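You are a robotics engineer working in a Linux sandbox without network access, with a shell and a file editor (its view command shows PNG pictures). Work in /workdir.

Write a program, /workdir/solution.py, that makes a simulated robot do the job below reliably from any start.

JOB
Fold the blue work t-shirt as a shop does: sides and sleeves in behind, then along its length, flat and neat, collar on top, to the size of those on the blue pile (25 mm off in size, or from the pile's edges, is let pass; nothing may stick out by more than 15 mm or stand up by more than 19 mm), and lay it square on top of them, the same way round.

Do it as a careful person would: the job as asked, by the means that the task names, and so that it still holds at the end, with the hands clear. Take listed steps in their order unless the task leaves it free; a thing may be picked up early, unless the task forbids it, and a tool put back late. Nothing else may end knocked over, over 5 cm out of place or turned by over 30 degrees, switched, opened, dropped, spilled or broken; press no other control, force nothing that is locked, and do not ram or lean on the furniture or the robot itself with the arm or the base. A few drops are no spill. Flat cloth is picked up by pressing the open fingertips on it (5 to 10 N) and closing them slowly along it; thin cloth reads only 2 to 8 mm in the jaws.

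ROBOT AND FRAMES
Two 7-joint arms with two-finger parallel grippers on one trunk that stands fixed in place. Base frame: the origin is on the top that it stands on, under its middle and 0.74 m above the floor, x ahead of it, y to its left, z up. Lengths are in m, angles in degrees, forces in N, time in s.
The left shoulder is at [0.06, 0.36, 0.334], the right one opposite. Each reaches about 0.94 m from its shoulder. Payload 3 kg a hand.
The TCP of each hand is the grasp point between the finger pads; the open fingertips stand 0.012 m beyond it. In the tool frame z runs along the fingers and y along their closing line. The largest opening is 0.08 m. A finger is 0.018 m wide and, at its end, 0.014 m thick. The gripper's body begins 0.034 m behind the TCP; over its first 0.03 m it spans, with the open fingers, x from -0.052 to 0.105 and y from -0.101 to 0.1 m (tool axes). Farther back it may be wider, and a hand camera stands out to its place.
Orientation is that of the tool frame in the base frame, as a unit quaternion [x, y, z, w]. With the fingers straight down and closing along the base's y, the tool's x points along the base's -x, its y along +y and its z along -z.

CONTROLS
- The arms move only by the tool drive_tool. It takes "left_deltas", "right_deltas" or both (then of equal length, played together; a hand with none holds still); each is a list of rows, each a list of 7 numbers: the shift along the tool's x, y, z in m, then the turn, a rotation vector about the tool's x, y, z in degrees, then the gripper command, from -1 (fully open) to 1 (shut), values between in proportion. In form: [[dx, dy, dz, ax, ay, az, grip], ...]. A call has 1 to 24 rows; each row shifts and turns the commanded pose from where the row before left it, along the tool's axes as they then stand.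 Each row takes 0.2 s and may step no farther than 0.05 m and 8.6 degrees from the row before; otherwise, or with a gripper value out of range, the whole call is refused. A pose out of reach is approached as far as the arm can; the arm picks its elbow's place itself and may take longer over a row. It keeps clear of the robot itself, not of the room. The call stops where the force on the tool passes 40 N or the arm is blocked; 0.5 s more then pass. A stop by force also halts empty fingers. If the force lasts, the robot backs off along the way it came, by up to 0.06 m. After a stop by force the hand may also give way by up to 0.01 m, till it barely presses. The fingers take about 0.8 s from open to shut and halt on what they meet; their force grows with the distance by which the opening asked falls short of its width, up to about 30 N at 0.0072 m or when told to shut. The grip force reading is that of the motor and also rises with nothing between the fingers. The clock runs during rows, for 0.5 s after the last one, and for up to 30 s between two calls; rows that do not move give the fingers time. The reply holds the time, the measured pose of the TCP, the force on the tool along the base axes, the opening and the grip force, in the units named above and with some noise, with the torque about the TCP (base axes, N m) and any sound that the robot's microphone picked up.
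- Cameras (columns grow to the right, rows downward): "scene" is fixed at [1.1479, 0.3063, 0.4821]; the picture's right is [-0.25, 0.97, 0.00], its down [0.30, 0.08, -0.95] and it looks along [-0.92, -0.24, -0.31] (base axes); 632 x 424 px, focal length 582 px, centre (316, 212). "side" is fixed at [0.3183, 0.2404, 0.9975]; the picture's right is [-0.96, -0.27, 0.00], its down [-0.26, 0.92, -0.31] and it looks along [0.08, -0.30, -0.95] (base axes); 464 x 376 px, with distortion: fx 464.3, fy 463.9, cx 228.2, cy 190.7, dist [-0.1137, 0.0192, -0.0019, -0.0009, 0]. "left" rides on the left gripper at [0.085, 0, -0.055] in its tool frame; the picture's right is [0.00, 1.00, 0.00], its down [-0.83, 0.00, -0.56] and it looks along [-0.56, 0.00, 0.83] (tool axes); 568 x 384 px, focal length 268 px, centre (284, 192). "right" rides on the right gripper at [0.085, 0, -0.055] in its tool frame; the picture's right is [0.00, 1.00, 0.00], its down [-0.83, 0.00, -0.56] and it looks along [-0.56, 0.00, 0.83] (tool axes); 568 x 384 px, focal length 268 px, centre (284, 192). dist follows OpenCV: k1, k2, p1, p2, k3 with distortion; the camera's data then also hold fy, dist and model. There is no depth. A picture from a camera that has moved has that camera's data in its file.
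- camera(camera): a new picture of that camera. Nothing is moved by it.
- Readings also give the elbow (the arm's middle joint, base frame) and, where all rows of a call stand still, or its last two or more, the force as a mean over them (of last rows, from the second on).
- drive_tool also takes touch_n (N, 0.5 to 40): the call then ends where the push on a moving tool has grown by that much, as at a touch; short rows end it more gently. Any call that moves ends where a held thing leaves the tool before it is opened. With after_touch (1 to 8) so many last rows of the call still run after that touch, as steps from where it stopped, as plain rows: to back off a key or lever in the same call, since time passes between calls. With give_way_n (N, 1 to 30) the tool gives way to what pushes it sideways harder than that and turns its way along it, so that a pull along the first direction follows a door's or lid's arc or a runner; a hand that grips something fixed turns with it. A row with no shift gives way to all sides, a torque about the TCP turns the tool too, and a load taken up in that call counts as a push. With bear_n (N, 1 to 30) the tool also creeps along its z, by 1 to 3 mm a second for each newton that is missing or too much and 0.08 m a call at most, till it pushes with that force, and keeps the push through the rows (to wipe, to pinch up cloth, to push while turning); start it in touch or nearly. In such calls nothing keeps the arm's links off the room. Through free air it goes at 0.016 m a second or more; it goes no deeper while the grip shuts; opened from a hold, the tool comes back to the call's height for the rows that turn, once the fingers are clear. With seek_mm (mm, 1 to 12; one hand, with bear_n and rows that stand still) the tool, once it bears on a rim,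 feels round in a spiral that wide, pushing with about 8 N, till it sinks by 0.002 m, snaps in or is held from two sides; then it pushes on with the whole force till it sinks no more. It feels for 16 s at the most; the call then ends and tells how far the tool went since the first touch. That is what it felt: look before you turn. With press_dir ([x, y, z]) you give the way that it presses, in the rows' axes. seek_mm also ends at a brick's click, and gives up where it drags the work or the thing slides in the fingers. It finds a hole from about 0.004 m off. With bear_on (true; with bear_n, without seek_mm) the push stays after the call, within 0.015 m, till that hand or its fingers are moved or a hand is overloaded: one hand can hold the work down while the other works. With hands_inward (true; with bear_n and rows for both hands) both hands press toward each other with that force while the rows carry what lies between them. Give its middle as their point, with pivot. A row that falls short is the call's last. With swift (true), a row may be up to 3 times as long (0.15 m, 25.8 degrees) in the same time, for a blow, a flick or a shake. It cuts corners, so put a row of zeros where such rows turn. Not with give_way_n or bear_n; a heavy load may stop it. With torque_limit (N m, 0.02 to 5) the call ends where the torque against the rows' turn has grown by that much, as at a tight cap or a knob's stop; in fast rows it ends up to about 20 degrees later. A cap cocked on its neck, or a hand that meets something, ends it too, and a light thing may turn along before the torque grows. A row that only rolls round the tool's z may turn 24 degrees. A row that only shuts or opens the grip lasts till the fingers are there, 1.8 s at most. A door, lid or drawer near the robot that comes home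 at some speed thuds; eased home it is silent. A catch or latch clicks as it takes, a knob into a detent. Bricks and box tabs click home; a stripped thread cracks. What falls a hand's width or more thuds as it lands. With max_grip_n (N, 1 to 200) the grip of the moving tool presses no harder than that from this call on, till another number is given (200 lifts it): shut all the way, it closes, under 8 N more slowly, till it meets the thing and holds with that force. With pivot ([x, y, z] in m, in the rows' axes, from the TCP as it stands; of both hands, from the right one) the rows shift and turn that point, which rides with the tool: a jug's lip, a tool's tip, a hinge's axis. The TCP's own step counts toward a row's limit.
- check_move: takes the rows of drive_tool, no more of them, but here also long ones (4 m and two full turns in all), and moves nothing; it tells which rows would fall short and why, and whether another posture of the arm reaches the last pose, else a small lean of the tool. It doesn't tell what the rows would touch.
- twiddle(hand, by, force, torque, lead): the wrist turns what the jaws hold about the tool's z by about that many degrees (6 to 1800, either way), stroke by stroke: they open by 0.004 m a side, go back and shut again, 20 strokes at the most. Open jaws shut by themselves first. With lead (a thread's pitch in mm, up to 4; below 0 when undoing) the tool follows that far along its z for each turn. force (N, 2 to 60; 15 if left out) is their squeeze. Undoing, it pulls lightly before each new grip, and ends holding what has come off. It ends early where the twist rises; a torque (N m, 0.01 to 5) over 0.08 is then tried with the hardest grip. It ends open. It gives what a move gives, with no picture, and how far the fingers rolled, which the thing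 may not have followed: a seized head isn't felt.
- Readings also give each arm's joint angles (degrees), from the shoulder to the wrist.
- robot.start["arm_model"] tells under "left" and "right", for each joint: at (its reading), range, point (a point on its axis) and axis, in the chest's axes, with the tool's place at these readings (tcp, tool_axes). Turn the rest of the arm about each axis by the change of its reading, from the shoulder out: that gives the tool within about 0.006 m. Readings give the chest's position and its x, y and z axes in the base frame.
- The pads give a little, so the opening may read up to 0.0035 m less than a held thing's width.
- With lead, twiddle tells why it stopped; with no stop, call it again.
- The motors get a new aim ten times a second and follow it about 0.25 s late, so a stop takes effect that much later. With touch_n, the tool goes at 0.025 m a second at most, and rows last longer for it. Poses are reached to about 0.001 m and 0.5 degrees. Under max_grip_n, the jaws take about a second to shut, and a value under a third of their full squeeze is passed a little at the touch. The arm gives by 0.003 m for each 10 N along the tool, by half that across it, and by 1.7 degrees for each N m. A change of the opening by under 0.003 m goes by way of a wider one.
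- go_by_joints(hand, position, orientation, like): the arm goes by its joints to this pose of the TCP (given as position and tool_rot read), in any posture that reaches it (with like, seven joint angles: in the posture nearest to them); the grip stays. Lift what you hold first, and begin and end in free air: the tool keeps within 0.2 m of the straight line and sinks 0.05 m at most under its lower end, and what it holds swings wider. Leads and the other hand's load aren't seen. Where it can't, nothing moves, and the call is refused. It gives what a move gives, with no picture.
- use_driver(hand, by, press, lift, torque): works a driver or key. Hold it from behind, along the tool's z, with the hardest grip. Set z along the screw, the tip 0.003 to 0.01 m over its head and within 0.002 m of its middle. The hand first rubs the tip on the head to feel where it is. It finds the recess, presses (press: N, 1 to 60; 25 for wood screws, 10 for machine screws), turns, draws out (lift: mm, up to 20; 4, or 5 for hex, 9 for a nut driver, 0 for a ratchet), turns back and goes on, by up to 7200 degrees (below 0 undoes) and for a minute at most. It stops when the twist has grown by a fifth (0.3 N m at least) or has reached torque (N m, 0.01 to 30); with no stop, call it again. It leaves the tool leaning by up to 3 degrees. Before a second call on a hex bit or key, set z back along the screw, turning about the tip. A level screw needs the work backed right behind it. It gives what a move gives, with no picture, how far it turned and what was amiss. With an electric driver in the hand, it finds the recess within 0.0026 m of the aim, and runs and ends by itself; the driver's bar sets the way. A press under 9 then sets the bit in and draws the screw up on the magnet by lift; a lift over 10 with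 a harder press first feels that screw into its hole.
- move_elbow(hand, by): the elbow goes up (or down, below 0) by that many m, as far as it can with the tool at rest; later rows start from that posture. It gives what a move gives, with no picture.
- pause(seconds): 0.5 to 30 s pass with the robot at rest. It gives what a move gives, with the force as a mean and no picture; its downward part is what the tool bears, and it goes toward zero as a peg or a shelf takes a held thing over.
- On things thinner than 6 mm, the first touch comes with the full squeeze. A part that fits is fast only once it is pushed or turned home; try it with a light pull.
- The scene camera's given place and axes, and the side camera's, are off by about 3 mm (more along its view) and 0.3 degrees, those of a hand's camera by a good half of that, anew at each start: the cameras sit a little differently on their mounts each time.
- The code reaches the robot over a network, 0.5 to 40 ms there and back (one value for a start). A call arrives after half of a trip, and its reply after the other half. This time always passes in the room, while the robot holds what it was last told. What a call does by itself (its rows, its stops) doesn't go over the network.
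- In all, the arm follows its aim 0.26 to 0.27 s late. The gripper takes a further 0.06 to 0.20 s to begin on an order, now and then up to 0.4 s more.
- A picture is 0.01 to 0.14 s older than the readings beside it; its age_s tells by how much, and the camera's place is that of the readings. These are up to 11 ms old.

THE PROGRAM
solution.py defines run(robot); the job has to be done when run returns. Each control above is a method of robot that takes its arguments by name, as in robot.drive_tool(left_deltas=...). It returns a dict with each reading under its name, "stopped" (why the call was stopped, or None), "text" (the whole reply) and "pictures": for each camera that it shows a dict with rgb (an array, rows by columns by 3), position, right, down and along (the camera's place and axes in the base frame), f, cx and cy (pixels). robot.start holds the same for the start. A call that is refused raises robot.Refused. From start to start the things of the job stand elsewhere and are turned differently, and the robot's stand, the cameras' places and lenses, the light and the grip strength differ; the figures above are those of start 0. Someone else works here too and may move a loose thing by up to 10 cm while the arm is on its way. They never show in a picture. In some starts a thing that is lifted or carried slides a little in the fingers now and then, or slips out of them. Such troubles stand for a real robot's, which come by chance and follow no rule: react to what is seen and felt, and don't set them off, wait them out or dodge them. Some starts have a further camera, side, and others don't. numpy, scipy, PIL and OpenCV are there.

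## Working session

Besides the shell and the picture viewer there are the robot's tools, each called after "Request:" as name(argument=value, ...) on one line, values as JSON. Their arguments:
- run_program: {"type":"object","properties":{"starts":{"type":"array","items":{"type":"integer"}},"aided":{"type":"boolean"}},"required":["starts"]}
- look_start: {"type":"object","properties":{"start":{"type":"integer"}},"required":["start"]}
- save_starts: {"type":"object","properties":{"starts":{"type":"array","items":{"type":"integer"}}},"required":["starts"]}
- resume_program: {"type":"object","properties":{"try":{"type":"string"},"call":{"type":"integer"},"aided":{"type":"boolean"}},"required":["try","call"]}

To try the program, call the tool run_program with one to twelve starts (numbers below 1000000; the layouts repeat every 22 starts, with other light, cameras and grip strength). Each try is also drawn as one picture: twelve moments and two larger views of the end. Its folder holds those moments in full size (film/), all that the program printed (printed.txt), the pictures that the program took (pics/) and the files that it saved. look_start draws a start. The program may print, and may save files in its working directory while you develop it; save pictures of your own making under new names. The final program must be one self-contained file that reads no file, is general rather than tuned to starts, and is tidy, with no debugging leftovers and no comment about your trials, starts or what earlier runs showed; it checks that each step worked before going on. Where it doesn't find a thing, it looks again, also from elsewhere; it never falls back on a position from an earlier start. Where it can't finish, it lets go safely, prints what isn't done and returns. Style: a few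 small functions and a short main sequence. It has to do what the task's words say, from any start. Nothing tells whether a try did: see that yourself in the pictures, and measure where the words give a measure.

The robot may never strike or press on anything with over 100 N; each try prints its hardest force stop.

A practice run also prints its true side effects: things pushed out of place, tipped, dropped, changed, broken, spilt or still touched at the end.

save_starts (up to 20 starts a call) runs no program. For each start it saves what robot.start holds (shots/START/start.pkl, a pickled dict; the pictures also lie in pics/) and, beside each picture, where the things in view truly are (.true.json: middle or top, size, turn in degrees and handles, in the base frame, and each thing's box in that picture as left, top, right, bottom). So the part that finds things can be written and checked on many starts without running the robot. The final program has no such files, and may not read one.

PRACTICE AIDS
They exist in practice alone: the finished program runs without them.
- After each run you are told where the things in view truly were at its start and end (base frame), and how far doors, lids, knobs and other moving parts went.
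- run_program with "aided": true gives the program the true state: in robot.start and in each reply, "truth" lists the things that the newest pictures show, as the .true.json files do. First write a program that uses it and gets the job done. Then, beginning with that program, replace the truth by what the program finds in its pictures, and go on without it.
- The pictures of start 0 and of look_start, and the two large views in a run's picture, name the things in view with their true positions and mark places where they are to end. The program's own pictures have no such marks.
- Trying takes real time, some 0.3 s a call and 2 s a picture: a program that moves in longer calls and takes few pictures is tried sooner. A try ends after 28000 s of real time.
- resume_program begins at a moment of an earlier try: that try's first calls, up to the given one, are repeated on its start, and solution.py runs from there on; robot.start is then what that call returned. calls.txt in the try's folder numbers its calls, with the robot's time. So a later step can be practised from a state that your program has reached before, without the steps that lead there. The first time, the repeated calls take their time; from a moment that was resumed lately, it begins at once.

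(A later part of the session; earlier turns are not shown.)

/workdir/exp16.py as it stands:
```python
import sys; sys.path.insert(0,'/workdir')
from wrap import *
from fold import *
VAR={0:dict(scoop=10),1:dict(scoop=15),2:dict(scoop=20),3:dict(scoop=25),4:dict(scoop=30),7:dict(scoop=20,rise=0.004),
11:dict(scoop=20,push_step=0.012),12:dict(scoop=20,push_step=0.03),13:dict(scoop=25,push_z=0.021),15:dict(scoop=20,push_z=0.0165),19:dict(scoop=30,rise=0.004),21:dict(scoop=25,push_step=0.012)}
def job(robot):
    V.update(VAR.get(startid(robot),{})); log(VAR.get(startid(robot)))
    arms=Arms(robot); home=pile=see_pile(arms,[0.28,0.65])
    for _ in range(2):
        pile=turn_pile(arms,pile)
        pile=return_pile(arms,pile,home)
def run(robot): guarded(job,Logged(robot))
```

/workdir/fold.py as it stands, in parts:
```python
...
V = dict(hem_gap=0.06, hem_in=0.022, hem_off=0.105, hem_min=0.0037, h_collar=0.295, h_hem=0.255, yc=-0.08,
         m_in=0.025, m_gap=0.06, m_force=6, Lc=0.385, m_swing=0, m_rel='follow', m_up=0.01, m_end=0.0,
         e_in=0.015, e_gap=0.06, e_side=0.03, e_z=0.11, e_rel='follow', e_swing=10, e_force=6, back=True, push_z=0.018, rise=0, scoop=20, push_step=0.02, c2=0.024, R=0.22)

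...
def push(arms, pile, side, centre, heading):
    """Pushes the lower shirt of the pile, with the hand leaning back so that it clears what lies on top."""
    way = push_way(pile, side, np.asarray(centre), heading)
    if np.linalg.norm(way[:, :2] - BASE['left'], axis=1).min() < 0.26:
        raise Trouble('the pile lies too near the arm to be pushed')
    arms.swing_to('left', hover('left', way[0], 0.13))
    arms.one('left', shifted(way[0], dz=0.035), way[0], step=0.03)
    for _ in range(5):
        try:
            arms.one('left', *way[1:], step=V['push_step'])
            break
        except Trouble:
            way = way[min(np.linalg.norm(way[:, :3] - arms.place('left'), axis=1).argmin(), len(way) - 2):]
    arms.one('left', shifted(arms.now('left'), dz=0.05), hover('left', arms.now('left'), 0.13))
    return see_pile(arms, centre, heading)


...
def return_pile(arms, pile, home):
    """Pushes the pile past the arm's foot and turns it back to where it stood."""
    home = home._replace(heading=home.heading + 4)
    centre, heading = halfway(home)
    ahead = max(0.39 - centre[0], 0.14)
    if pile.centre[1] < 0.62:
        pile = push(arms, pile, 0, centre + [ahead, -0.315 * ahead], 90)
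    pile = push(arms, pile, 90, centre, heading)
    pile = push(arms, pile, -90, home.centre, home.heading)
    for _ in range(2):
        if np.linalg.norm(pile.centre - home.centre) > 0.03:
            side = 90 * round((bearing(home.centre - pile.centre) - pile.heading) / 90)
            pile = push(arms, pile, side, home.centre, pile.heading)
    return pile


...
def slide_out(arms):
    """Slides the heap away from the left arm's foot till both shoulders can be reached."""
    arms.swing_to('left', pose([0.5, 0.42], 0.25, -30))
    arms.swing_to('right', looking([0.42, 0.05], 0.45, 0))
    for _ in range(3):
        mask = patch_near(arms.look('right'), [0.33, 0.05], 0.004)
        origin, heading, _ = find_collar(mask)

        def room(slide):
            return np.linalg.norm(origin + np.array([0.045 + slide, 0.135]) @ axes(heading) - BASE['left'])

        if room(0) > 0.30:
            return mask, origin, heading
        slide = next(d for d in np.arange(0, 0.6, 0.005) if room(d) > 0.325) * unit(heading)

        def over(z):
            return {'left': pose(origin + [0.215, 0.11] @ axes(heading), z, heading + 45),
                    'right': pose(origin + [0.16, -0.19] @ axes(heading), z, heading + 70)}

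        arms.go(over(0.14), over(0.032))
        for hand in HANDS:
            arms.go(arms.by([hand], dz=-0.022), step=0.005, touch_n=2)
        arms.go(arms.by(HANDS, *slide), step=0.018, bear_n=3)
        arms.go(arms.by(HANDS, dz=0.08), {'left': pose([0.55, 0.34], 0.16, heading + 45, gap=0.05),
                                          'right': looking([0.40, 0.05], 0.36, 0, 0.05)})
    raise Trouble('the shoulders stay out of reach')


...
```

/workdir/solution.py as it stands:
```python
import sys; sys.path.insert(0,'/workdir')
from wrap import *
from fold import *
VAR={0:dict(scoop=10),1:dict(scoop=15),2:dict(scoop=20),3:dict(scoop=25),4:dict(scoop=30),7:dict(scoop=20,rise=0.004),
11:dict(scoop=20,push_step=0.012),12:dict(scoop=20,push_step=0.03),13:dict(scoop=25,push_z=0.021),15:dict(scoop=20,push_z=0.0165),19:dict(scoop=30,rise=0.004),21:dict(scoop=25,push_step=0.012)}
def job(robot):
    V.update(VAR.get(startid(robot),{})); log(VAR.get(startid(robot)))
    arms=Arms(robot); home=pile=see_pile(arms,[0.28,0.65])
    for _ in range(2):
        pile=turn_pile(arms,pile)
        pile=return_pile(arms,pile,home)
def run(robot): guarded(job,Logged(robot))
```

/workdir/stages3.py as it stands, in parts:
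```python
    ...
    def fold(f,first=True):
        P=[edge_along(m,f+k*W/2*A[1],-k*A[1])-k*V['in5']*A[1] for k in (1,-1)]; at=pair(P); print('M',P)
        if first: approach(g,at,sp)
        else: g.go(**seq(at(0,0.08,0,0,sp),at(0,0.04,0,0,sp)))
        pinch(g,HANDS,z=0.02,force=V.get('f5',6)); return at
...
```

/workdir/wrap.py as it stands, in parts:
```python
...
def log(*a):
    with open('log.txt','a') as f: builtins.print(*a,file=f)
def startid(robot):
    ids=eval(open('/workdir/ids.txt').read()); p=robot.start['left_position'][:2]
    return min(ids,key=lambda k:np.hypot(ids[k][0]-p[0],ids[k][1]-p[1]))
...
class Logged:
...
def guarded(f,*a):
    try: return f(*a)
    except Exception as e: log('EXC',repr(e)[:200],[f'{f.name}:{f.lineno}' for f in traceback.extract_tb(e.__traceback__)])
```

```bash
cd /workdir; sed -i "s/axis=1).min() < 0.26:/axis=1).min() < 0.23:/" fold.py; python - <<'E'
s=open('exp16.py').read()
a=s.index('VAR='); b=s.index('def job')
s=s[:a]+"""VAR={0:dict(scoop=6,push_z=0.014),1:dict(scoop=10,push_z=0.0145),2:dict(scoop=14,push_z=0.015),3:dict(scoop=18,push_z=0.0155),4:dict(scoop=6,push_z=0.016),7:dict(scoop=10,push_z=0.016),
11:dict(scoop=6,push_z=0.014,push_step=0.012),12:dict(scoop=10,push_z=0.0145,push_step=0.012),13:dict(scoop=14,push_z=0.015,push_step=0.012),15:dict(scoop=10,push_z=0.016,push_step=0.012),19:dict(scoop=10,push_z=0.0135),21:dict(scoop=18,push_z=0.0155,push_step=0.012)}
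"""+s[b:]
s=s.replace('range(2)','range(3)')
open('exp16.py','w').write(s)
E
cp exp16.py solution.py; for i in 2 11; do python kmock.py $i | grep -v 'see_pile\|pic \|box' | head -8 | cut -c1-150; done
```

```text
{'scoop': 14, 'push_z': 0.015}
    GOAL 90 [0.105 0.8  ] 55
[3 0s 5.0] push:310 J l[0.374,0.442,0.13] F w79.9 q[-14,-12,0,169,-36,24,-70]
[4 0s 6.9] push:311  l[0.31,0.426,0.015] F w80.0 q[-26,15,3,163,-104,14,-9]
    ! ?? {'liml': '0.011 q4 row1'} 
[5 0s 11.8] push:314  l[0.312,0.777,0.015] F w80.0 q[-58,29,-1,134,-41,21,-55]
[6 0s 13.1] push:318  l[0.312,0.777,0.13] F w80.0 q[-63,11,6,139,-29,33,-68]
    GOAL -90 [0.375 0.719] 90
{'scoop': 6, 'push_z': 0.014, 'push_step': 0.012}
    GOAL 90 [0.113 0.8  ] 55
[3 0s 5.0] push:310 J l[0.369,0.461,0.13] F w79.9 q[-18,-12,0,170,-16,21,-91]
    ! ?? {'liml': '0.019 q4'} 0.000
[4 0s 6.7] push:311  l[0.323,0.445,0.014] F w80.0 q[-29,18,-3,160,-100,4,-19]
    ! ?? {'liml': '0.005 q4 row1'} 
[5 0s 10.8] push:314  l[0.349,0.647,0.014] F w80.0 q[-54,23,3,148,-48,9,-64]
[6 0s 14.7] push:314  l[0.325,0.782,0.014] F w80.0 q[-67,30,7,133,-31,19,-67]
```

Request:
run_program(starts=[0,1,2,3,4,7,11,12,13,15,19,21], aided=true)

```text
start 0: the program ran to its end; ended at 167 s after 78 calls; force stops 4, the hardest at 40 N; side effects: none; picture: runs/022_start0/film.png
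truly, at the start (base frame, m): blue work t-shirt middle [0.313, 0.057, 0.016], its own corners (two of the hem, then the upper outer ends) [[0.307, -0.207, 0.002], [0.347, 0.244, 0.002], [0.387, 0.236, 0.029], [0.187, -0.102, 0.001]], the middle of its top edge [0.14, 0.18, 0.002], 45% lying open; folded work t-shirt middle [0.305, 0.6, 0.029], turned 96.0 degrees; folded work t-shirt middle [0.291, 0.588, 0.009], turned 94.0 degrees
truly, at the end (base frame, m): blue work t-shirt middle [0.313, 0.057, 0.016], its own corners (two of the hem, then the upper outer ends) [[0.307, -0.207, 0.002], [0.347, 0.244, 0.002], [0.387, 0.236, 0.029], [0.187, -0.102, 0.001]], the middle of its top edge [0.14, 0.18, 0.002], 45% lying open

start 1: the program ran to its end; ended at 162 s after 80 calls; force stops 6, the hardest at 40 N; side effects: none; picture: runs/022_start1/film.png
truly, at the start (base frame, m): blue work t-shirt middle [0.343, 0.13, 0.016], its own corners (two of the hem, then the upper outer ends) [[0.287, -0.128, 0.002], [0.412, 0.307, 0.002], [0.45, 0.292, 0.029], [0.19, -0.001, 0.001]], the middle of its top edge [0.197, 0.284, 0.002], 45% lying open; folded work t-shirt middle [0.267, 0.69, 0.029], turned 104.0 degrees; folded work t-shirt middle [0.255, 0.679, 0.009], turned 101.0 degrees
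truly, at the end (base frame, m): blue work t-shirt middle [0.343, 0.13, 0.016], its own corners (two of the hem, then the upper outer ends) [[0.287, -0.128, 0.002], [0.412, 0.307, 0.002], [0.45, 0.292, 0.029], [0.19, -0.001, 0.001]], the middle of its top edge [0.197, 0.284, 0.002], 45% lying open

start 2: the program ran to its end; ended at 67 s after 32 calls; force stops 5, the hardest at 40 N; side effects: none; picture: runs/022_start2/film.png
truly, at the start (base frame, m): blue work t-shirt middle [0.349, 0.15, 0.016], its own corners (two of the hem, then the upper outer ends) [[0.364, -0.114, 0.002], [0.367, 0.339, 0.002], [0.408, 0.335, 0.029], [0.237, -0.018, 0.001]], the middle of its top edge [0.166, 0.258, 0.002], 45% lying open; folded work t-shirt middle [0.201, 0.612, 0.029], turned 91.0 degrees; folded work t-shirt middle [0.184, 0.607, 0.009], turned 88.0 degrees
truly, at the end (base frame, m): blue work t-shirt middle [0.349, 0.15, 0.016], its own corners (two of the hem, then the upper outer ends) [[0.364, -0.114, 0.002], [0.367, 0.339, 0.002], [0.408, 0.335, 0.029], [0.237, -0.018, 0.001]], the middle of its top edge [0.166, 0.258, 0.002], 45% lying open; folded work t-shirt middle [0.199, 0.613, 0.029], turned 97.0 degrees; folded work t-shirt middle [0.185, 0.605, 0.009], turned 96.0 degrees

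start 3: the program ran to its end; ended at 167 s after 81 calls; force stops 7, the hardest at 40 N; side effects: none; picture: runs/022_start3/film.png
truly, at the start (base frame, m): blue work t-shirt middle [0.351, 0.114, 0.016], its own corners (two of the hem, then the upper outer ends) [[0.356, -0.15, 0.002], [0.377, 0.302, 0.002], [0.417, 0.297, 0.029], [0.232, -0.05, 0.001]], the middle of its top edge [0.173, 0.229, 0.002], 45% lying open; folded work t-shirt middle [0.234, 0.637, 0.029], turned 100.0 degrees; folded work t-shirt middle [0.22, 0.622, 0.009], turned 98.0 degrees
truly, at the end (base frame, m): blue work t-shirt middle [0.351, 0.114, 0.016], its own corners (two of the hem, then the upper outer ends) [[0.356, -0.15, 0.002], [0.377, 0.302, 0.002], [0.417, 0.297, 0.029], [0.232, -0.05, 0.001]], the middle of its top edge [0.173, 0.229, 0.002], 45% lying open

start 4: the program ran to its end; ended at 170 s after 75 calls; force stops 0; side effects: none; picture: runs/022_start4/film.png
truly, at the start (base frame, m): blue work t-shirt middle [0.348, 0.133, 0.016], its own corners (two of the hem, then the upper outer ends) [[0.319, -0.129, 0.002], [0.399, 0.317, 0.002], [0.438, 0.306, 0.029], [0.209, -0.014, 0.001]], the middle of its top edge [0.187, 0.271, 0.002], 45% lying open; folded work t-shirt middle [0.314, 0.7, 0.029], turned 82.0 degrees; folded work t-shirt middle [0.298, 0.701, 0.009], turned 79.0 degrees
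truly, at the end (base frame, m): blue work t-shirt middle [0.348, 0.133, 0.016], its own corners (two of the hem, then the upper outer ends) [[0.319, -0.129, 0.002], [0.399, 0.317, 0.002], [0.438, 0.306, 0.029], [0.209, -0.014, 0.001]], the middle of its top edge [0.187, 0.271, 0.002], 45% lying open

start 7: the program ran to its end; ended at 160 s after 75 calls; force stops 1, the hardest at 40 N; side effects: none; picture: runs/022_start7/film.png
truly, at the start (base frame, m): blue work t-shirt middle [0.356, 0.062, 0.016], its own corners (two of the hem, then the upper outer ends) [[0.352, -0.202, 0.002], [0.388, 0.249, 0.002], [0.428, 0.242, 0.029], [0.231, -0.097, 0.001]], the middle of its top edge [0.182, 0.184, 0.002], 45% lying open; folded work t-shirt middle [0.258, 0.623, 0.029], turned 105.0 degrees; folded work t-shirt middle [0.246, 0.613, 0.009], turned 102.0 degrees
truly, at the end (base frame, m): blue work t-shirt middle [0.356, 0.062, 0.016], its own corners (two of the hem, then the upper outer ends) [[0.352, -0.202, 0.002], [0.388, 0.249, 0.002], [0.428, 0.242, 0.029], [0.231, -0.097, 0.001]], the middle of its top edge [0.182, 0.184, 0.002], 45% lying open

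start 11: the program ran to its end; ended at 205 s after 87 calls; force stops 1, the hardest at 40 N; side effects: none; picture: runs/022_start11/film.png
truly, at the start (base frame, m): blue work t-shirt middle [0.338, 0.137, 0.016], its own corners (two of the hem, then the upper outer ends) [[0.342, -0.127, 0.002], [0.364, 0.325, 0.002], [0.405, 0.319, 0.029], [0.219, -0.027, 0.001]], the middle of its top edge [0.16, 0.253, 0.002], 45% lying open; folded work t-shirt middle [0.202, 0.625, 0.029], turned 92.0 degrees; folded work t-shirt middle [0.185, 0.619, 0.009], turned 89.0 degrees
truly, at the end (base frame, m): blue work t-shirt middle [0.338, 0.137, 0.016], its own corners (two of the hem, then the upper outer ends) [[0.342, -0.127, 0.002], [0.364, 0.325, 0.002], [0.405, 0.319, 0.029], [0.219, -0.027, 0.001]], the middle of its top edge [0.16, 0.253, 0.002], 45% lying open

start 12: the program ran to its end; ended at 199 s after 88 calls; force stops 2, the hardest at 40 N; side effects: none; picture: runs/022_start12/film.png
truly, at the start (base frame, m): blue work t-shirt middle [0.345, 0.059, 0.016], its own corners (two of the hem, then the upper outer ends) [[0.307, -0.203, 0.002], [0.401, 0.24, 0.002], [0.44, 0.228, 0.029], [0.201, -0.084, 0.001]], the middle of its top edge [0.188, 0.202, 0.002], 45% lying open; folded work t-shirt middle [0.337, 0.612, 0.029], turned 88.0 degrees; folded work t-shirt middle [0.32, 0.611, 0.009], turned 86.0 degrees
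truly, at the end (base frame, m): blue work t-shirt middle [0.345, 0.059, 0.016], its own corners (two of the hem, then the upper outer ends) [[0.307, -0.203, 0.002], [0.401, 0.24, 0.002], [0.44, 0.228, 0.029], [0.201, -0.084, 0.001]], the middle of its top edge [0.188, 0.202, 0.002], 45% lying open

start 13: the program ran to its end; ended at 198 s after 86 calls; force stops 0; side effects: none; picture: runs/022_start13/film.png
truly, at the start (base frame, m): blue work t-shirt middle [0.349, 0.088, 0.016], its own corners (two of the hem, then the upper outer ends) [[0.338, -0.176, 0.002], [0.386, 0.274, 0.002], [0.425, 0.266, 0.029], [0.22, -0.068, 0.001]], the middle of its top edge [0.177, 0.214, 0.002], 45% lying open; folded work t-shirt middle [0.333, 0.617, 0.029], turned 82.0 degrees; folded work t-shirt middle [0.317, 0.618, 0.009], turned 79.0 degrees
truly, at the end (base frame, m): blue work t-shirt middle [0.349, 0.088, 0.016], its own corners (two of the hem, then the upper outer ends) [[0.338, -0.176, 0.002], [0.386, 0.274, 0.002], [0.425, 0.266, 0.029], [0.22, -0.068, 0.001]], the middle of its top edge [0.177, 0.214, 0.002], 45% lying open

start 15: the program ran to its end; ended at 208 s after 86 calls; force stops 0; side effects: none; picture: runs/022_start15/film.png
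truly, at the start (base frame, m): blue work t-shirt middle [0.366, 0.063, 0.016], its own corners (two of the hem, then the upper outer ends) [[0.366, -0.201, 0.002], [0.395, 0.251, 0.002], [0.435, 0.244, 0.029], [0.244, -0.098, 0.001]], the middle of its top edge [0.19, 0.182, 0.002], 45% lying open; folded work t-shirt middle [0.226, 0.6, 0.029], turned 83.0 degrees; folded work t-shirt middle [0.21, 0.602, 0.009], turned 81.0 degrees
truly, at the end (base frame, m): blue work t-shirt middle [0.366, 0.063, 0.016], its own corners (two of the hem, then the upper outer ends) [[0.366, -0.201, 0.002], [0.395, 0.251, 0.002], [0.435, 0.244, 0.029], [0.244, -0.098, 0.001]], the middle of its top edge [0.19, 0.182, 0.002], 45% lying open

start 19: the program ran to its end; ended at 25 s after 14 calls; force stops 6, the hardest at 40 N; side effects: crew pile was pushed out of place; picture: runs/022_start19/film.png
truly, at the start (base frame, m): blue work t-shirt middle [0.347, 0.095, 0.016], its own corners (two of the hem, then the upper outer ends) [[0.388, -0.166, 0.002], [0.348, 0.285, 0.002], [0.389, 0.285, 0.029], [0.252, -0.083, 0.001]], the middle of its top edge [0.155, 0.185, 0.002], 45% lying open; folded work t-shirt middle [0.3, 0.603, 0.029], turned 79.0 degrees; folded work t-shirt middle [0.285, 0.601, 0.009], turned 77.0 degrees
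truly, at the end (base frame, m): blue work t-shirt middle [0.347, 0.095, 0.016], its own corners (two of the hem, then the upper outer ends) [[0.388, -0.166, 0.002], [0.348, 0.285, 0.002], [0.389, 0.285, 0.029], [0.252, -0.083, 0.001]], the middle of its top edge [0.155, 0.185, 0.002], 45% lying open; folded work t-shirt middle [0.293, 0.649, 0.009], turned 97.0 degrees; folded work t-shirt middle [0.307, 0.664, 0.029], turned 100.0 degrees

start 21: the program ran to its end; ended at 202 s after 89 calls; force stops 3, the hardest at 40 N; side effects: none; picture: runs/022_start21/film.png
truly, at the start (base frame, m): blue work t-shirt middle [0.377, 0.165, 0.016], its own corners (two of the hem, then the upper outer ends) [[0.432, -0.094, 0.002], [0.367, 0.354, 0.002], [0.407, 0.356, 0.029], [0.292, -0.019, 0.001]], the middle of its top edge [0.18, 0.244, 0.002], 45% lying open; folded work t-shirt middle [0.287, 0.66, 0.029], turned 83.0 degrees; folded work t-shirt middle [0.27, 0.661, 0.009], turned 80.0 degrees
truly, at the end (base frame, m): blue work t-shirt middle [0.377, 0.165, 0.016], its own corners (two of the hem, then the upper outer ends) [[0.432, -0.094, 0.002], [0.367, 0.354, 0.002], [0.407, 0.356, 0.029], [0.292, -0.019, 0.001]], the middle of its top edge [0.18, 0.244, 0.002], 45% lying open
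```

```bash
cd /workdir; for s in 0 1 2 3 4 7 11 12 13 15 19 21; do echo == $s $(head -1 runs/022_start$s/log.txt); grep -v 'see_pile\|pic ' runs/022_start$s/log.txt | awk '/GOAL/{g=$2} /stopped in/{if(n<6){print g "   " p " " substr($0,15,9)}; n++} /EXC/{print} {p=$0}' | cut -c1-140; done; python ms.py 22:19,2 all 4 400
```

```text
== 0 {'scoop': 6, 'push_z': 0.014}
90   [5 13s 11.0] push:314  l[0.389,0.73,0.013] F w80.1 q[-47,29,-2,135,-18,16,-74] in row 18
-90   [24 59s 50.7] push:314  l[0.241,0.89,0.013] F w80.1 q[-76,36,4,120,5,28,48] in row 11
-90   [25 62s 52.5] push:314  l[0.315,0.844,0.013] F w80.1 q[-67,35,4,123,5,26,54] in row 7 
-90   [74 173s 161.8] push:314  l[0.358,0.778,0.013] F w80.1 q[-64,32,8,129,-1,24,44] in row 21
== 1 {'scoop': 10, 'push_z': 0.0145}
-90   [11 22s 21.2] push:314  l[0.052,0.779,0.014] F w80.2 q[-93,23,3,146,25,17,38] in row 8 
-90   [12 27s 24.7] push:314  l[0.177,0.637,0.014] F w80.2 q[-105,23,42,164,59,-6,42] in row 16
-90   [37 82s 76.8] push:314  l[0.208,0.647,0.013] F[-2,-6,23] w80.1 q[-99,25,42,160,65,-9,54] in row 18
-90   [38 83s 77.4] push:314  l[0.21,0.647,0.014] F w80.2 q[-99,25,42,160,65,-9,54] in row 1 
90   [45 94s 90.3] push:314  l[0.418,0.623,0.014] F w80.2 q[-33,26,-3,140,-17,21,-33] in row 9 
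90   [70 145s 142.6] push:314  l[0.41,0.622,0.014] F w80.2 q[-32,25,-4,142,-17,20,-35] in row 9 
== 2 {'scoop': 14, 'push_z': 0.015}
90   [5 20s 9.4] push:314  l[0.34,0.59,0.014] F w79.9 q[-37,21,-8,152,-76,10,-36] in row 11
90   [6 24s 12.0] push:314  l[0.363,0.719,0.014] F[-1,0,3] w79.9 q[-50,28,-3,138,-55,13,-65] in row 11
-90   [13 41s 26.3] push:314  l[0.131,0.696,0.018] F w79.9 q[-102,20,26,157,56,7,38] in row 15
-90   [26 73s 57.3] push:314  l[0.288,0.784,0.014] F w79.9 q[-74,30,10,130,5,32,28] in row 19
90   [32 83s 67.2] push:311  l[0.317,0.443,0.014] F w79.9 q[-24,16,-2,162,-98,13,-10] in row 6 
90       ! stopped in row 6 (left hand): the force on the tool passed its limit at 40 N (the readings are from after the stop); the commande
EXC Trouble('stopped in row 6 (left hand): the force on the tool passed its limit at 40 N (the readings are from after the stop); the comman
== 3 {'scoop': 18, 'push_z': 0.0155}
90   [5 11s 9.7] push:314  l[0.371,0.632,0.018] F w79.8 q[-35,23,-7,146,-62,17,-42] in row 10
90   [6 15s 12.0] push:314  l[0.366,0.733,0.014] F w79.8 q[-45,28,-7,136,-53,17,-56] in row 9 
-90   [13 27s 23.3] push:314  l[-0.017,0.825,0.014] F w79.8 q[-101,29,0,131,23,35,25] in row 5 
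-90   [38 84s 78.4] push:314  l[0.097,0.707,0.016] F w79.8 q[-101,19,17,155,51,15,30] in row 14
90   [45 99s 93.1] push:314  l[0.341,0.633,0.019] F w79.8 q[-31,22,-11,148,-32,23,-32] in row 13
-90   [64 139s 131.5] push:314  l[0.042,0.753,0.014] F w79.8 q[-100,22,6,147,35,23,28] in row 9 
== 4 {'scoop': 6, 'push_z': 0.016}
== 7 {'scoop': 10, 'push_z': 0.016}
-90   [35 87s 75.3] push:314  l[0.159,0.672,0.017] F w80.1 q[-98,20,30,160,56,0,48] in row 16
== 11 {'scoop': 6, 'push_z': 0.014, 'push_step': 0.012}
90   [6 15s 12.4] push:314  l[0.345,0.679,0.013] F w79.8 q[-57,25,4,146,-42,11,-67] in row 5 
== 12 {'scoop': 10, 'push_z': 0.0145, 'push_step': 0.012}
90   [33 82s 74.2] push:314  l[0.461,0.518,0.014] F w80.1 q[-17,25,-7,146,-39,10,-65] in row 8 
90   [62 155s 138.9] push:314  l[0.449,0.487,0.014] F w80.1 q[-19,23,-4,148,-52,10,-55] in row 6 
== 13 {'scoop': 14, 'push_z': 0.015, 'push_step': 0.012}
== 15 {'scoop': 10, 'push_z': 0.016, 'push_step': 0.012}
== 19 {'scoop': 10, 'push_z': 0.0135}
90   [5 8s 8.2] push:314  l[0.38,0.423,0.014] F w80.0 q[-13,20,-8,155,-89,6,-32] in row 4 
90   [6 9s 9.1] push:314  l[0.381,0.426,0.014] F w80.0 q[-13,19,-8,156,-83,6,-33] in row 3 
90   [7 12s 10.8] push:314  l[0.41,0.459,0.014] F w80.0 q[-17,22,-8,151,-83,4,-50] in row 6 
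90   [8 14s 11.9] push:314  l[0.414,0.466,0.014] F w80.0 q[-18,22,-7,151,-77,5,-52] in row 3 
90   [9 17s 14.4] push:314  l[0.45,0.481,0.014] F w80.0 q[-20,26,-8,145,-83,-2,-87] in row 10
-90   [14 28s 24.6] push:311  l[0.085,0.715,0.014] F w80.0 q[-88,20,10,154,67,6,43] in row 6 
EXC Trouble('stopped in row 6 (left hand): the force on the tool passed its limit at 40 N (the readings are from after the stop); the comman
== 21 {'scoop': 18, 'push_z': 0.0155, 'push_step': 0.012}
90   [20 51s 45.3] push:314  l[0.347,0.676,0.015] F w80.3 q[-36,25,-9,142,-34,24,-36] in row 6 
-90   [42 111s 97.8] push:314  l[0.197,0.696,0.015] F w80.2 q[-97,24,32,152,79,5,33] in row 15
-90   [71 185s 164.2] push:314  l[0.212,0.695,0.015] F w80.3 q[-95,24,32,151,79,4,35] in row 14
```

View /workdir/runs/022_start19/film.png

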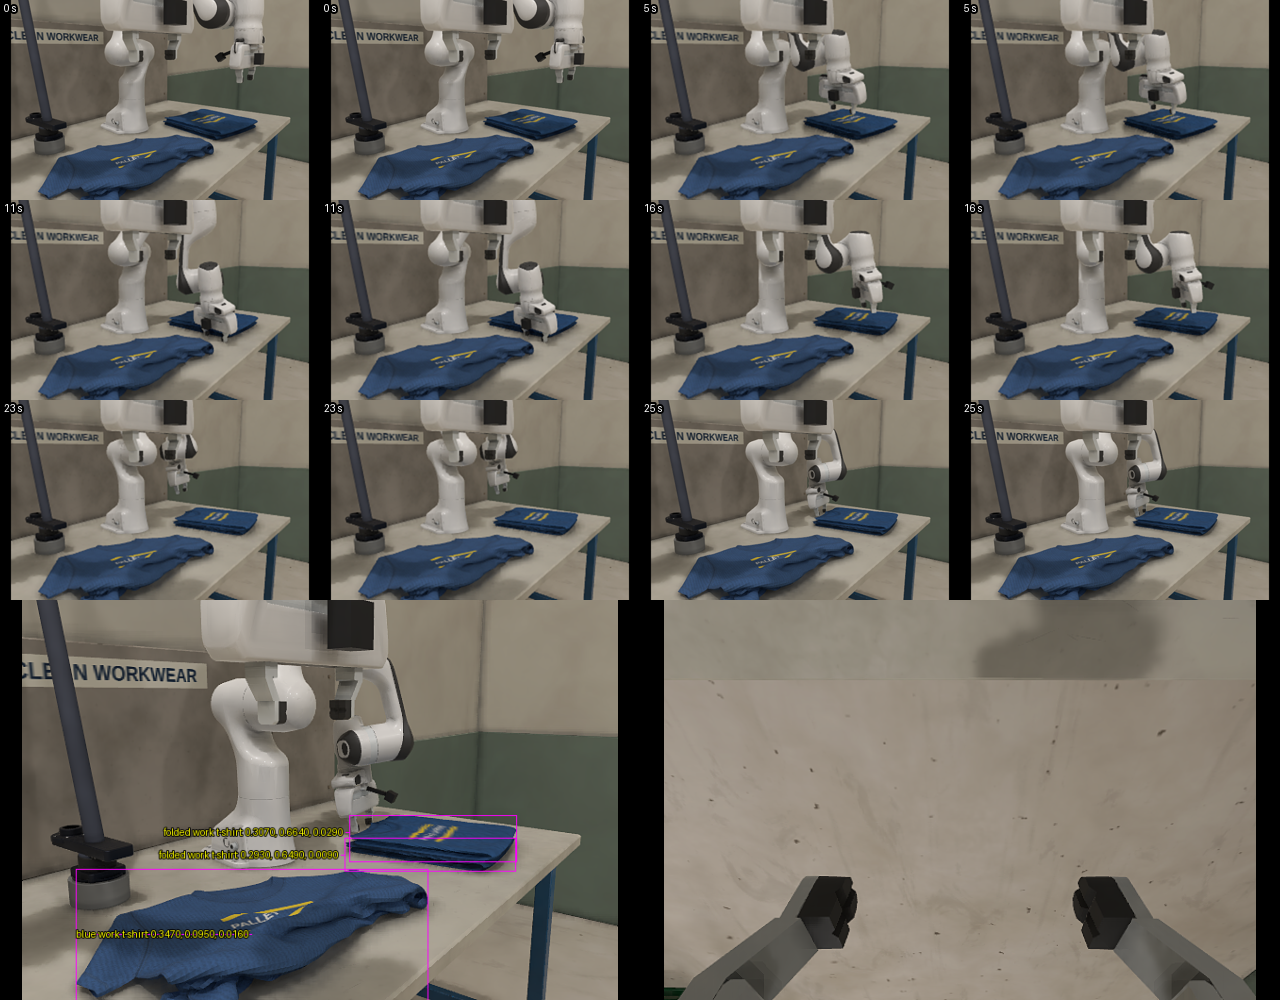

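```bash
cd /workdir; sed -i "s/push_z=0.018, rise=0, scoop=20, push_step=0.02,/push_z=0.0167, rise=0, scoop=14, push_step=0.013,/" fold.py; cat > exp17.py <<'E'
import sys; sys.path.insert(0,'/workdir')
from wrap import *
import fold
from fold import V
VAR={}
def job(robot):
    V.update(VAR.get(startid(robot),{})); log(VAR.get(startid(robot)))
    fold.run(robot)
def run(robot): guarded(job,Logged(robot))
E
cp exp17.py solution.py; python kmock.py 0 | grep -v 'pic ' | cut -c1-190; cat ids.txt | head -c 600
```

```text
None
[1 0s 2.5] see_pile:273 J l[0.41,0.65,0.48] F w80.1 q[-31,0,0,96,-18,113,-34]
    box [0.307 0.599] 6.505 0.351 0.276
    GOAL 90 [0.187 0.8  ] 55
[3 0s 5.0] push:310 J l[0.411,0.428,0.13] F w80.1 q[-10,-7,0,162,-32,27,-64]
[4 0s 6.7] push:311  l[0.411,0.428,0.017] F w80.0 q[-9,19,-6,154,-66,13,-33]
[5 0s 10.4] push:314  l[0.419,0.627,0.017] F w80.0 q[-31,25,-6,142,-44,16,-53]
[6 0s 14.1] push:314  l[0.385,0.765,0.017] F w80.0 q[-45,31,-5,128,-28,24,-58]
[7 0s 15.4] push:318  l[0.385,0.765,0.13] F w80.0 q[-47,15,-2,132,-23,37,-65]
[8 0s 17.9] see_pile:273 J l[0.32,0.72,0.48] F w80.0 q[-43,-6,0,104,-23,107,-45]
    box [0.187 0.8  ] 54.982 0.351 0.277
    GOAL -90 [0.375 0.744] 90
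[10 0s 20.4] push:310 J l[-0.006,0.843,0.13] F w80.0 q[-100,14,0,132,14,45,34]
[11 0s 22.1] push:311  l[-0.006,0.843,0.017] F w80.0 q[-101,30,2,130,18,31,30]
[12 0s 25.2] push:314  l[0.109,0.729,0.017] F w80.0 q[-98,20,16,153,41,13,40]
[13 0s 28.3] push:314  l[0.193,0.668,0.017] F w80.0 q[-108,26,45,157,74,-5,39]
[14 0s 29.6] push:318  l[0.193,0.668,0.13] F w80.0 q[-94,-12,30,167,50,25,71]
[15 0s 32.1] see_pile:273 J l[0.505,0.72,0.48] F w80.0 q[-31,26,0,61,-20,122,-38]
    box [0.375 0.743] 89.806 0.351 0.275
[17 0s 34.6] slide_out:355 J l[0.5,0.42,0.25] F w80.0 q[-8,-11,0,144,0,47,-38]
[18 0s 37.1] slide_out:356 J r[0.42,0.05,0.45] F w79.9 q[40,14,0,82,22,109,42]
    find_collar [0.128 0.189] -34.0 0.002
[20 0s 40.2] slide_out:372  l[0.367,0.16,0.032] F w5.0 q[12,17,13,158,-34,7,70] r[0.154,-0.058,0.032] F w5.0 q[64,13,1,166,-31,0,60]
    ! ?? {'limr': '0.015 q4 row9'} 
[21 0s 41.9] slide_out:374  l[0.367,0.16,0.01] F w5.0 q[18,22,6,156,-39,3,74]
[22 0s 43.6] slide_out:374  r[0.154,-0.058,0.01] F w5.0 q[72,19,-7,164,-33,-4,62]
[23 0s 45.9] slide_out:375  l[0.475,0.087,0.01] F w5.0 q[12,32,17,134,-30,18,66] r[0.262,-0.131,0.01] F w5.0 q[50,19,-12,165,-43,-6,46]
[24 1s 48.6] slide_out:376  l[0.55,0.34,0.16] F w50.0 q[-23,7,25,139,-5,34,17] r[0.4,0.05,0.36] F w50.0 q[12,14,33,99,16,94,43]
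    ! ?? {'limr': '0.009 q4 row1'} 
    find_collar [0.23  0.122] -34.5 0.002
[26 1s 51.1] spread:385 J l[0.396,0.218,0.13] F w50.0 q[55,-7,-34,163,-10,24,-94]
[27 1s 53.8] spread:386  l[0.356,0.218,0.035] F w50.0 q[46,14,-10,164,40,4,-129] r[0.19,-0.014,0.035] F w50.0 q[38,18,21,156,-43,9,46]
[28 1s 54.9] spread:388  l[0.356,0.218,0.016] F w50.0 q[37,19,0,161,47,0,-134] r[0.19,-0.014,0.016] F w50.0 q[44,22,15,154,-49,7,51]
[29 1s 56.2] spread:388  l[0.356,0.218,0.016] F w5.0 q[37,19,0,161,47,0,-134] r[0.19,-0.014,0.016] F w5.0 q[44,22,15,154,-49,7,51]
[30 1s 61.3] spread:396  l[0.18,0.025,0.69] F w5.0 q[45,-24,16,87,7,116,73] r[0.46,0.075,0.69] F w5.0 q[22,0,14,76,35,85,-151]
[31 1s 62.2] spread:398  l[0.18,0.025,0.69] F w5.0 q[45,-24,16,87,7,116,73] r[0.46,0.075,0.69] F w5.0 q[22,0,14,76,35,85,-151]
[32 1s 65.1] spread:399  l[0.233,-0.28,0.34] F w5.0 q[47,10,29,115,-4,32,87] r[0.514,-0.231,0.34] F w5.0 q[9,-13,5,132,7,61,-180]
[33 1s 65.8] spread:400  l[0.233,-0.28,0.34] F w50.0 q[47,10,29,115,-4,32,87]
[34 1s 68.9] spread:401  l[0.47,0.12,0.4] F w60.0 q[24,5,0,101,14,105,24] r[0.53,-0.36,0.22] F w5.0 q[1,-4,-1,141,0,42,-180]
[36 1s 71.4] take_hem:412  l[0.441,0.083,0.035] F w60.0 q[33,24,2,141,-3,15,48]
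[37 1s 72.5] take_hem:414  l[0.441,0.083,0.016] F w60.0 q[34,27,2,140,-3,13,48]
[38 1s 73.8] take_hem:414  l[0.441,0.083,0.016] F w5.0 q[34,27,2,140,-3,13,48]
[39 1s 77.1] fold_sides:437  l[0.5,0.22,0.54] F w5.0 q[19,-13,-2,101,1,96,17] r[0.5,-0.38,0.54] F w5.0 q[0,-16,-2,105,-1,97,-182]
[40 1s 80.0] fold_sides:438  l[0.5,0.27,0.54] F w5.0 q[17,-15,-5,103,0,97,12] r[0.5,-0.43,0.54] F w5.0 q[-2,-16,-5,104,-2,97,-187]
[41 1s 82.9] fold_sides:441  l[0.215,0.27,0.255] F w5.0 q[20,-31,-4,161,11,94,14] r[0.215,-0.43,0.295] F w5.0 q[-6,-36,-7,158,-11,103,-187]
    ! ?? {'backr': '0.010  row11'} 
[42 1s 86.0] fold_sides:442  l[0.465,0.27,0.022] F w5.0 q[17,21,-3,151,7,8,7] r[0.505,-0.43,0.022] F w5.0 q[-4,24,-3,144,7,12,-194]
    ! ?? {'backr': '0.019  row0'} 
[43 1s 87.5] fold_sides:443  l[0.465,0.32,0.022] F w12.0 q[10,21,-2,152,7,7,0] r[0.505,-0.48,0.022] F w12.0 q[-10,25,-4,142,7,13,-200]
[44 1s 90.8] fold_sides:444  l[0.46,-0.04,0.42] F w60.0 q[31,19,8,79,19,108,40] r[0.55,-0.4,0.2] F w60.0 q[-1,2,-3,138,0,40,-185]
    box [ 0.375 -0.081] 90.0 0.698 0.278
[46 1s 93.3] fold_length:477 J l[0.609,0.055,0.15] F w60.0 q[29,27,0,108,1,46,-152]
[47 1s 95.8] fold_length:478 J r[0.261,-0.045,0.15] F w60.0 q[57,-8,0,160,3,29,-126]
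[48 1s 97.7] fold_length:479  l[0.489,-0.045,0.04] F w60.0 q[40,35,3,116,0,30,-137] r[0.261,-0.045,0.04] F w60.0 q[57,15,2,158,9,8,-130]
[49 1s 98.8] fold_length:480  l[0.489,-0.045,0.02] F w60.0 q[40,38,3,115,0,29,-137] r[0.261,-0.045,0.02] F w60.0 q[56,19,3,157,9,5,-131]
[50 1s 100.1] fold_length:480  l[0.489,-0.045,0.02] F w5.0 q[40,38,3,115,0,29,-137] r[0.261,-0.045,0.02] F w5.0 q[56,19,3,157,9,5,-131]
[51 1s 103.0] fold_length:488  l[0.489,-0.325,0.325] F w5.0 q[49,64,16,23,1,105,-120] r[0.261,-0.325,0.325] F w5.0 q[20,-53,-11,161,-4,92,-164]
    ! ?? {'backr': '-0.043  row11', 'limr': '0.005 q4 row5'} short 0.070
[52 1s 106.3] fold_length:489  l[0.489,-0.022,0.035] F w5.0 q[38,97,47,8,-48,80,-136] r[0.261,-0.022,0.035] F w5.0 q[55,17,3,155,-7,8,-116]
    ! ?? {'arms': '0.004 3-6 row13', 'liml': '0.009 q4 row3', 'backr': '-0.039  row0', 'limr': '0.005 q4 row5'} short 0.207
[53 1s 107.6] let_go:459  l[0.489,-0.004,0.035] F w36.0 q[37,97,44,8,-45,80,-137] r[0.261,-0.004,0.035] F w36.0 q[56,18,3,152,-7,9,-115]
    ! ?? {'arms': '-0.009 3-6 row3', 'liml': '0.009 q4 row0'} short 0.218
[54 1s 109.1] let_go:460  l[0.489,0.021,0.095] F w36.0 q[33,93,82,8,-83,89,-139] r[0.261,0.021,0.095] F w36.0 q[55,9,7,151,-3,20,-116]
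    ! ?? {'arms': '-0.019 3-6 row0', 'liml': '0.008 q2 row1'} short 0.239
[55 1s 112.0] fold_length:491  l[0.55,0.42,0.25] F w80.0 q[-12,73,84,8,-81,110,-154] r[0.28,-0.2,0.38] F w60.0 q[43,-76,7,173,-20,59,-128]
    ! ?? {'arms': '0.004 3-6 row0', 'liml': '0.009 q4 row0', 'backr': '-0.056  row11', 'limr': '0.004 q4 row10'} short 0.274
    box [ 0.375 -0.2  ] 90.0 0.372 0.282
    GOAL 180 [0.375 0.206] 90
[57 1s 114.5] push:310 J l[0.375,0.968,0.13] F w80.0 q[-64,44,0,82,6,66,23]
    ! ?? {'backr': '-0.056 ', 'limr': '0.004 q4'} 0.000
[58 1s 116.2] push:311  l[0.375,0.968,0.017] F w80.0 q[-64,55,0,79,6,57,22]
    ! ?? {'backr': '-0.056  row0', 'limr': '0.004 q4 row0'} 
[59 1s 121.5] push:314  l[0.375,0.663,0.017] F w80.0 q[-54,25,8,140,14,26,30]
    ! ?? {'backr': '-0.056  row0', 'limr': '0.004 q4 row0'} 
[60 1s 126.6] push:314  l[0.375,0.432,0.017] F w80.0 q[-46,19,31,162,33,7,41]
    ! ?? {'backr': '-0.056  row0', 'limr': '0.004 q4 row0'} 
[61 1s 127.9] push:318  l[0.377,0.432,0.13] F w80.0 q[-50,-12,37,165,39,35,42]
    ! ?? {'backr': '-0.056  row0', 'limr': '0.004 q4 row0'} 
[62 1s 130.4] see_pile:273 J l[0.505,0.206,0.48] F w80.0 q[15,7,0,86,9,120,17]
    ! ?? {'backr': '-0.056 ', 'limr': '0.004 q4'} 0.000
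    box [0.375 0.207] 89.806 0.351 0.275
[64 1s 132.7] lay_on_pile:500  r[0.3,-0.3,0.2] F w60.0 q[51,-40,-44,166,-22,67,-149]
    ! ?? {'backr': '-0.051  row0', 'limr': '0.001 q4 row0'} 
[65 2s 135.2] lay_on_pile:501 J l[0.38,0.12,0.45] F w80.0 q[49,-14,0,116,-22,104,-41]
    box [0.375 0.207] 90.0 0.37 0.282
    box [ 0.375 -0.2  ] 90.0 0.372 0.282
[67 2s 137.7] lay_on_pile:511 J l[0.586,0.052,0.15] F w80.0 q[30,24,0,114,0,42,-150]
[68 2s 140.2] lay_on_pile:512  l[0.486,-0.028,0.05] F w60.0 q[40,32,2,120,-3,28,-136] r[0.264,-0.028,0.05] F w60.0 q[81,15,-17,156,23,11,-139]
[69 2s 141.5] lay_on_pile:513  l[0.486,-0.028,0.025] F w60.0 q[40,35,2,119,-3,25,-136] r[0.264,-0.028,0.025] F w60.0 q[75,20,-11,154,29,7,-143]
[70 2s 142.8] lay_on_pile:513  l[0.486,-0.028,0.025] F w5.0 q[40,35,2,119,-3,25,-136] r[0.264,-0.028,0.025] F w5.0 q[75,20,-11,154,29,7,-143]
[71 2s 146.9] lay_on_pile:518  l[0.486,0.379,0.074] F w5.0 q[-16,17,9,140,24,41,-208] r[0.264,0.379,0.074] F w5.0 q[87,56,-17,75,23,44,-118]
    ! ?? {'arms': '0.003 1-5 row16', 'liml': '0.004 q7 row17', 'postr': '-0.024  row17'} 
[72 2s 148.2] let_go:459  l[0.486,0.397,0.074] F w36.0 q[-20,17,10,139,22,42,-209] r[0.264,0.397,0.074] F w36.0 q[86,60,-17,68,22,47,-116]
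    ! ?? {'arms': '0.001 1-5 row1', 'liml': '0.000 q7 row3', 'postr': '-0.024  row1'} 
[73 2s 149.7] let_go:460  l[0.486,0.422,0.134] F w36.0 q[-24,9,10,139,19,51,-208] r[0.264,0.422,0.134] F w36.0 q[85,60,-18,58,21,57,-113]
    ! ?? {'arms': '-0.014 1-5 row4', 'liml': '0.000 q7 row0', 'postr': '-0.023  row0'} 
[74 2s 152.6] lay_on_pile:520  l[0.6,0.6,0.25] F w80.0 q[-23,12,0,115,0,53,-174] r[0.3,0.12,0.4] F w80.0 q[108,-11,-33,124,-44,64,-85]
    ! ?? {'arms': '-0.018 1-5 row0', 'liml': '0.013 q7 row0', 'postr': '-0.020  row0'} 
    box [0.375 0.207] 90.0 0.37 0.282
[76 2s 155.5] run:535  r[0.4,-0.35,0.3] F w80.0 q[70,-70,-58,152,-53,86,-133]
    GOAL 0 [0.39  0.733] 90
[77 2s 158.0] push:310 J l[0.369,-0.028,0.13] F w80.0 q[54,15,0,130,-11,47,-28]
[78 2s 159.7] push:311  l[0.369,-0.028,0.017] F w80.0 q[54,31,-1,127,-14,34,-25]
[79 2s 165.0] push:314  l[0.377,0.272,0.017] F w80.0 q[42,19,-26,160,-36,9,-37]
[80 2s 170.1] push:314  l[0.384,0.498,0.017] F w80.0 q[18,25,-42,158,-52,-5,-58]
[81 2s 171.4] push:318  l[0.384,0.498,0.13] F w80.0 q[14,-10,-40,164,-50,25,-70]
[82 2s 173.9] see_pile:273 J l[0.52,0.72,0.48] F w80.0 q[-31,30,0,54,-20,125,-38]
    box [0.39  0.733] 90.0 0.35 0.276
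    GOAL 90 [0.177 0.8  ] 55
[84 2s 176.4] push:310 J l[0.572,0.668,0.13] F w80.0 q[-29,30,0,106,-8,57,-24]
[85 2s 178.1] push:311  l[0.572,0.668,0.017] F w80.0 q[-29,42,-1,104,-9,46,-23]
[86 2s 181.4] push:314  l[0.403,0.642,0.017] F w80.0 q[-33,26,-5,139,-22,25,-35]
[87 2s 184.7] push:314  l[0.289,0.643,0.017] F w80.0 q[-32,20,-20,155,-45,10,-41]
[88 2s 186.0] push:318  l[0.289,0.643,0.13] F w80.0 q[-36,-5,-14,160,-31,30,-56]
[89 2s 188.5] see_pile:273 J l[0.32,0.72,0.48] F w80.0 q[-43,-6,0,104,-23,107,-45]
    box [0.177 0.8  ] 54.999 0.351 0.277
    GOAL -90 [0.307 0.599] 10.5
[91 2s 191.0] push:310 J l[0.072,0.967,0.13] F w80.0 q[-91,29,0,107,14,53,44]
[92 2s 192.7] push:311  l[0.072,0.967,0.017] F w80.0 q[-92,42,1,105,16,42,41]
[93 2s 196.4] push:314  l[0.25,0.878,0.017] F w80.0 q[-79,36,8,117,10,36,40]
[94 2s 199.9] push:314  l[0.348,0.793,0.017] F w80.0 q[-71,34,12,123,4,34,37]
[95 2s 201.2] push:318  l[0.348,0.793,0.13] F w80.0 q[-73,19,14,126,6,47,37]
[96 2s 203.7] see_pile:273 J l[0.437,0.599,0.48] F w80.0 q[-25,0,0,96,-15,115,-28]
    box [0.306 0.599] 10.504 0.351 0.277

{0: [0.4139, 0.3869], 1: [0.3808, 0.5643], 2: [0.4428, 0.5052], 3: [0.3389, 0.4718], 4: [0.3428, 0.4289], 5: [0.5561, 0.376], 6: [0.5455, 0.392], 7: [0.4904, 0.3758], 8: [0.3929, 0.4831], 9: [0.4321, 0.5149], 10: [0.4868, 0.4628], 11: [0.424, 0.5209], 12: [0.5141, 0.4038], 13: [0.4728, 0.3965], 14: [0.4408, 0.5372], 15: [0.5281, 0.4568], 16: [0.4998, 0.3268], 17: [0.479, 0.3213], 18: [0.5074, 0.4401], 19: [0.5392, 0.4007], 20: [0.4621, 0.3695], 21: [0.4441, 0.5193]}
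```

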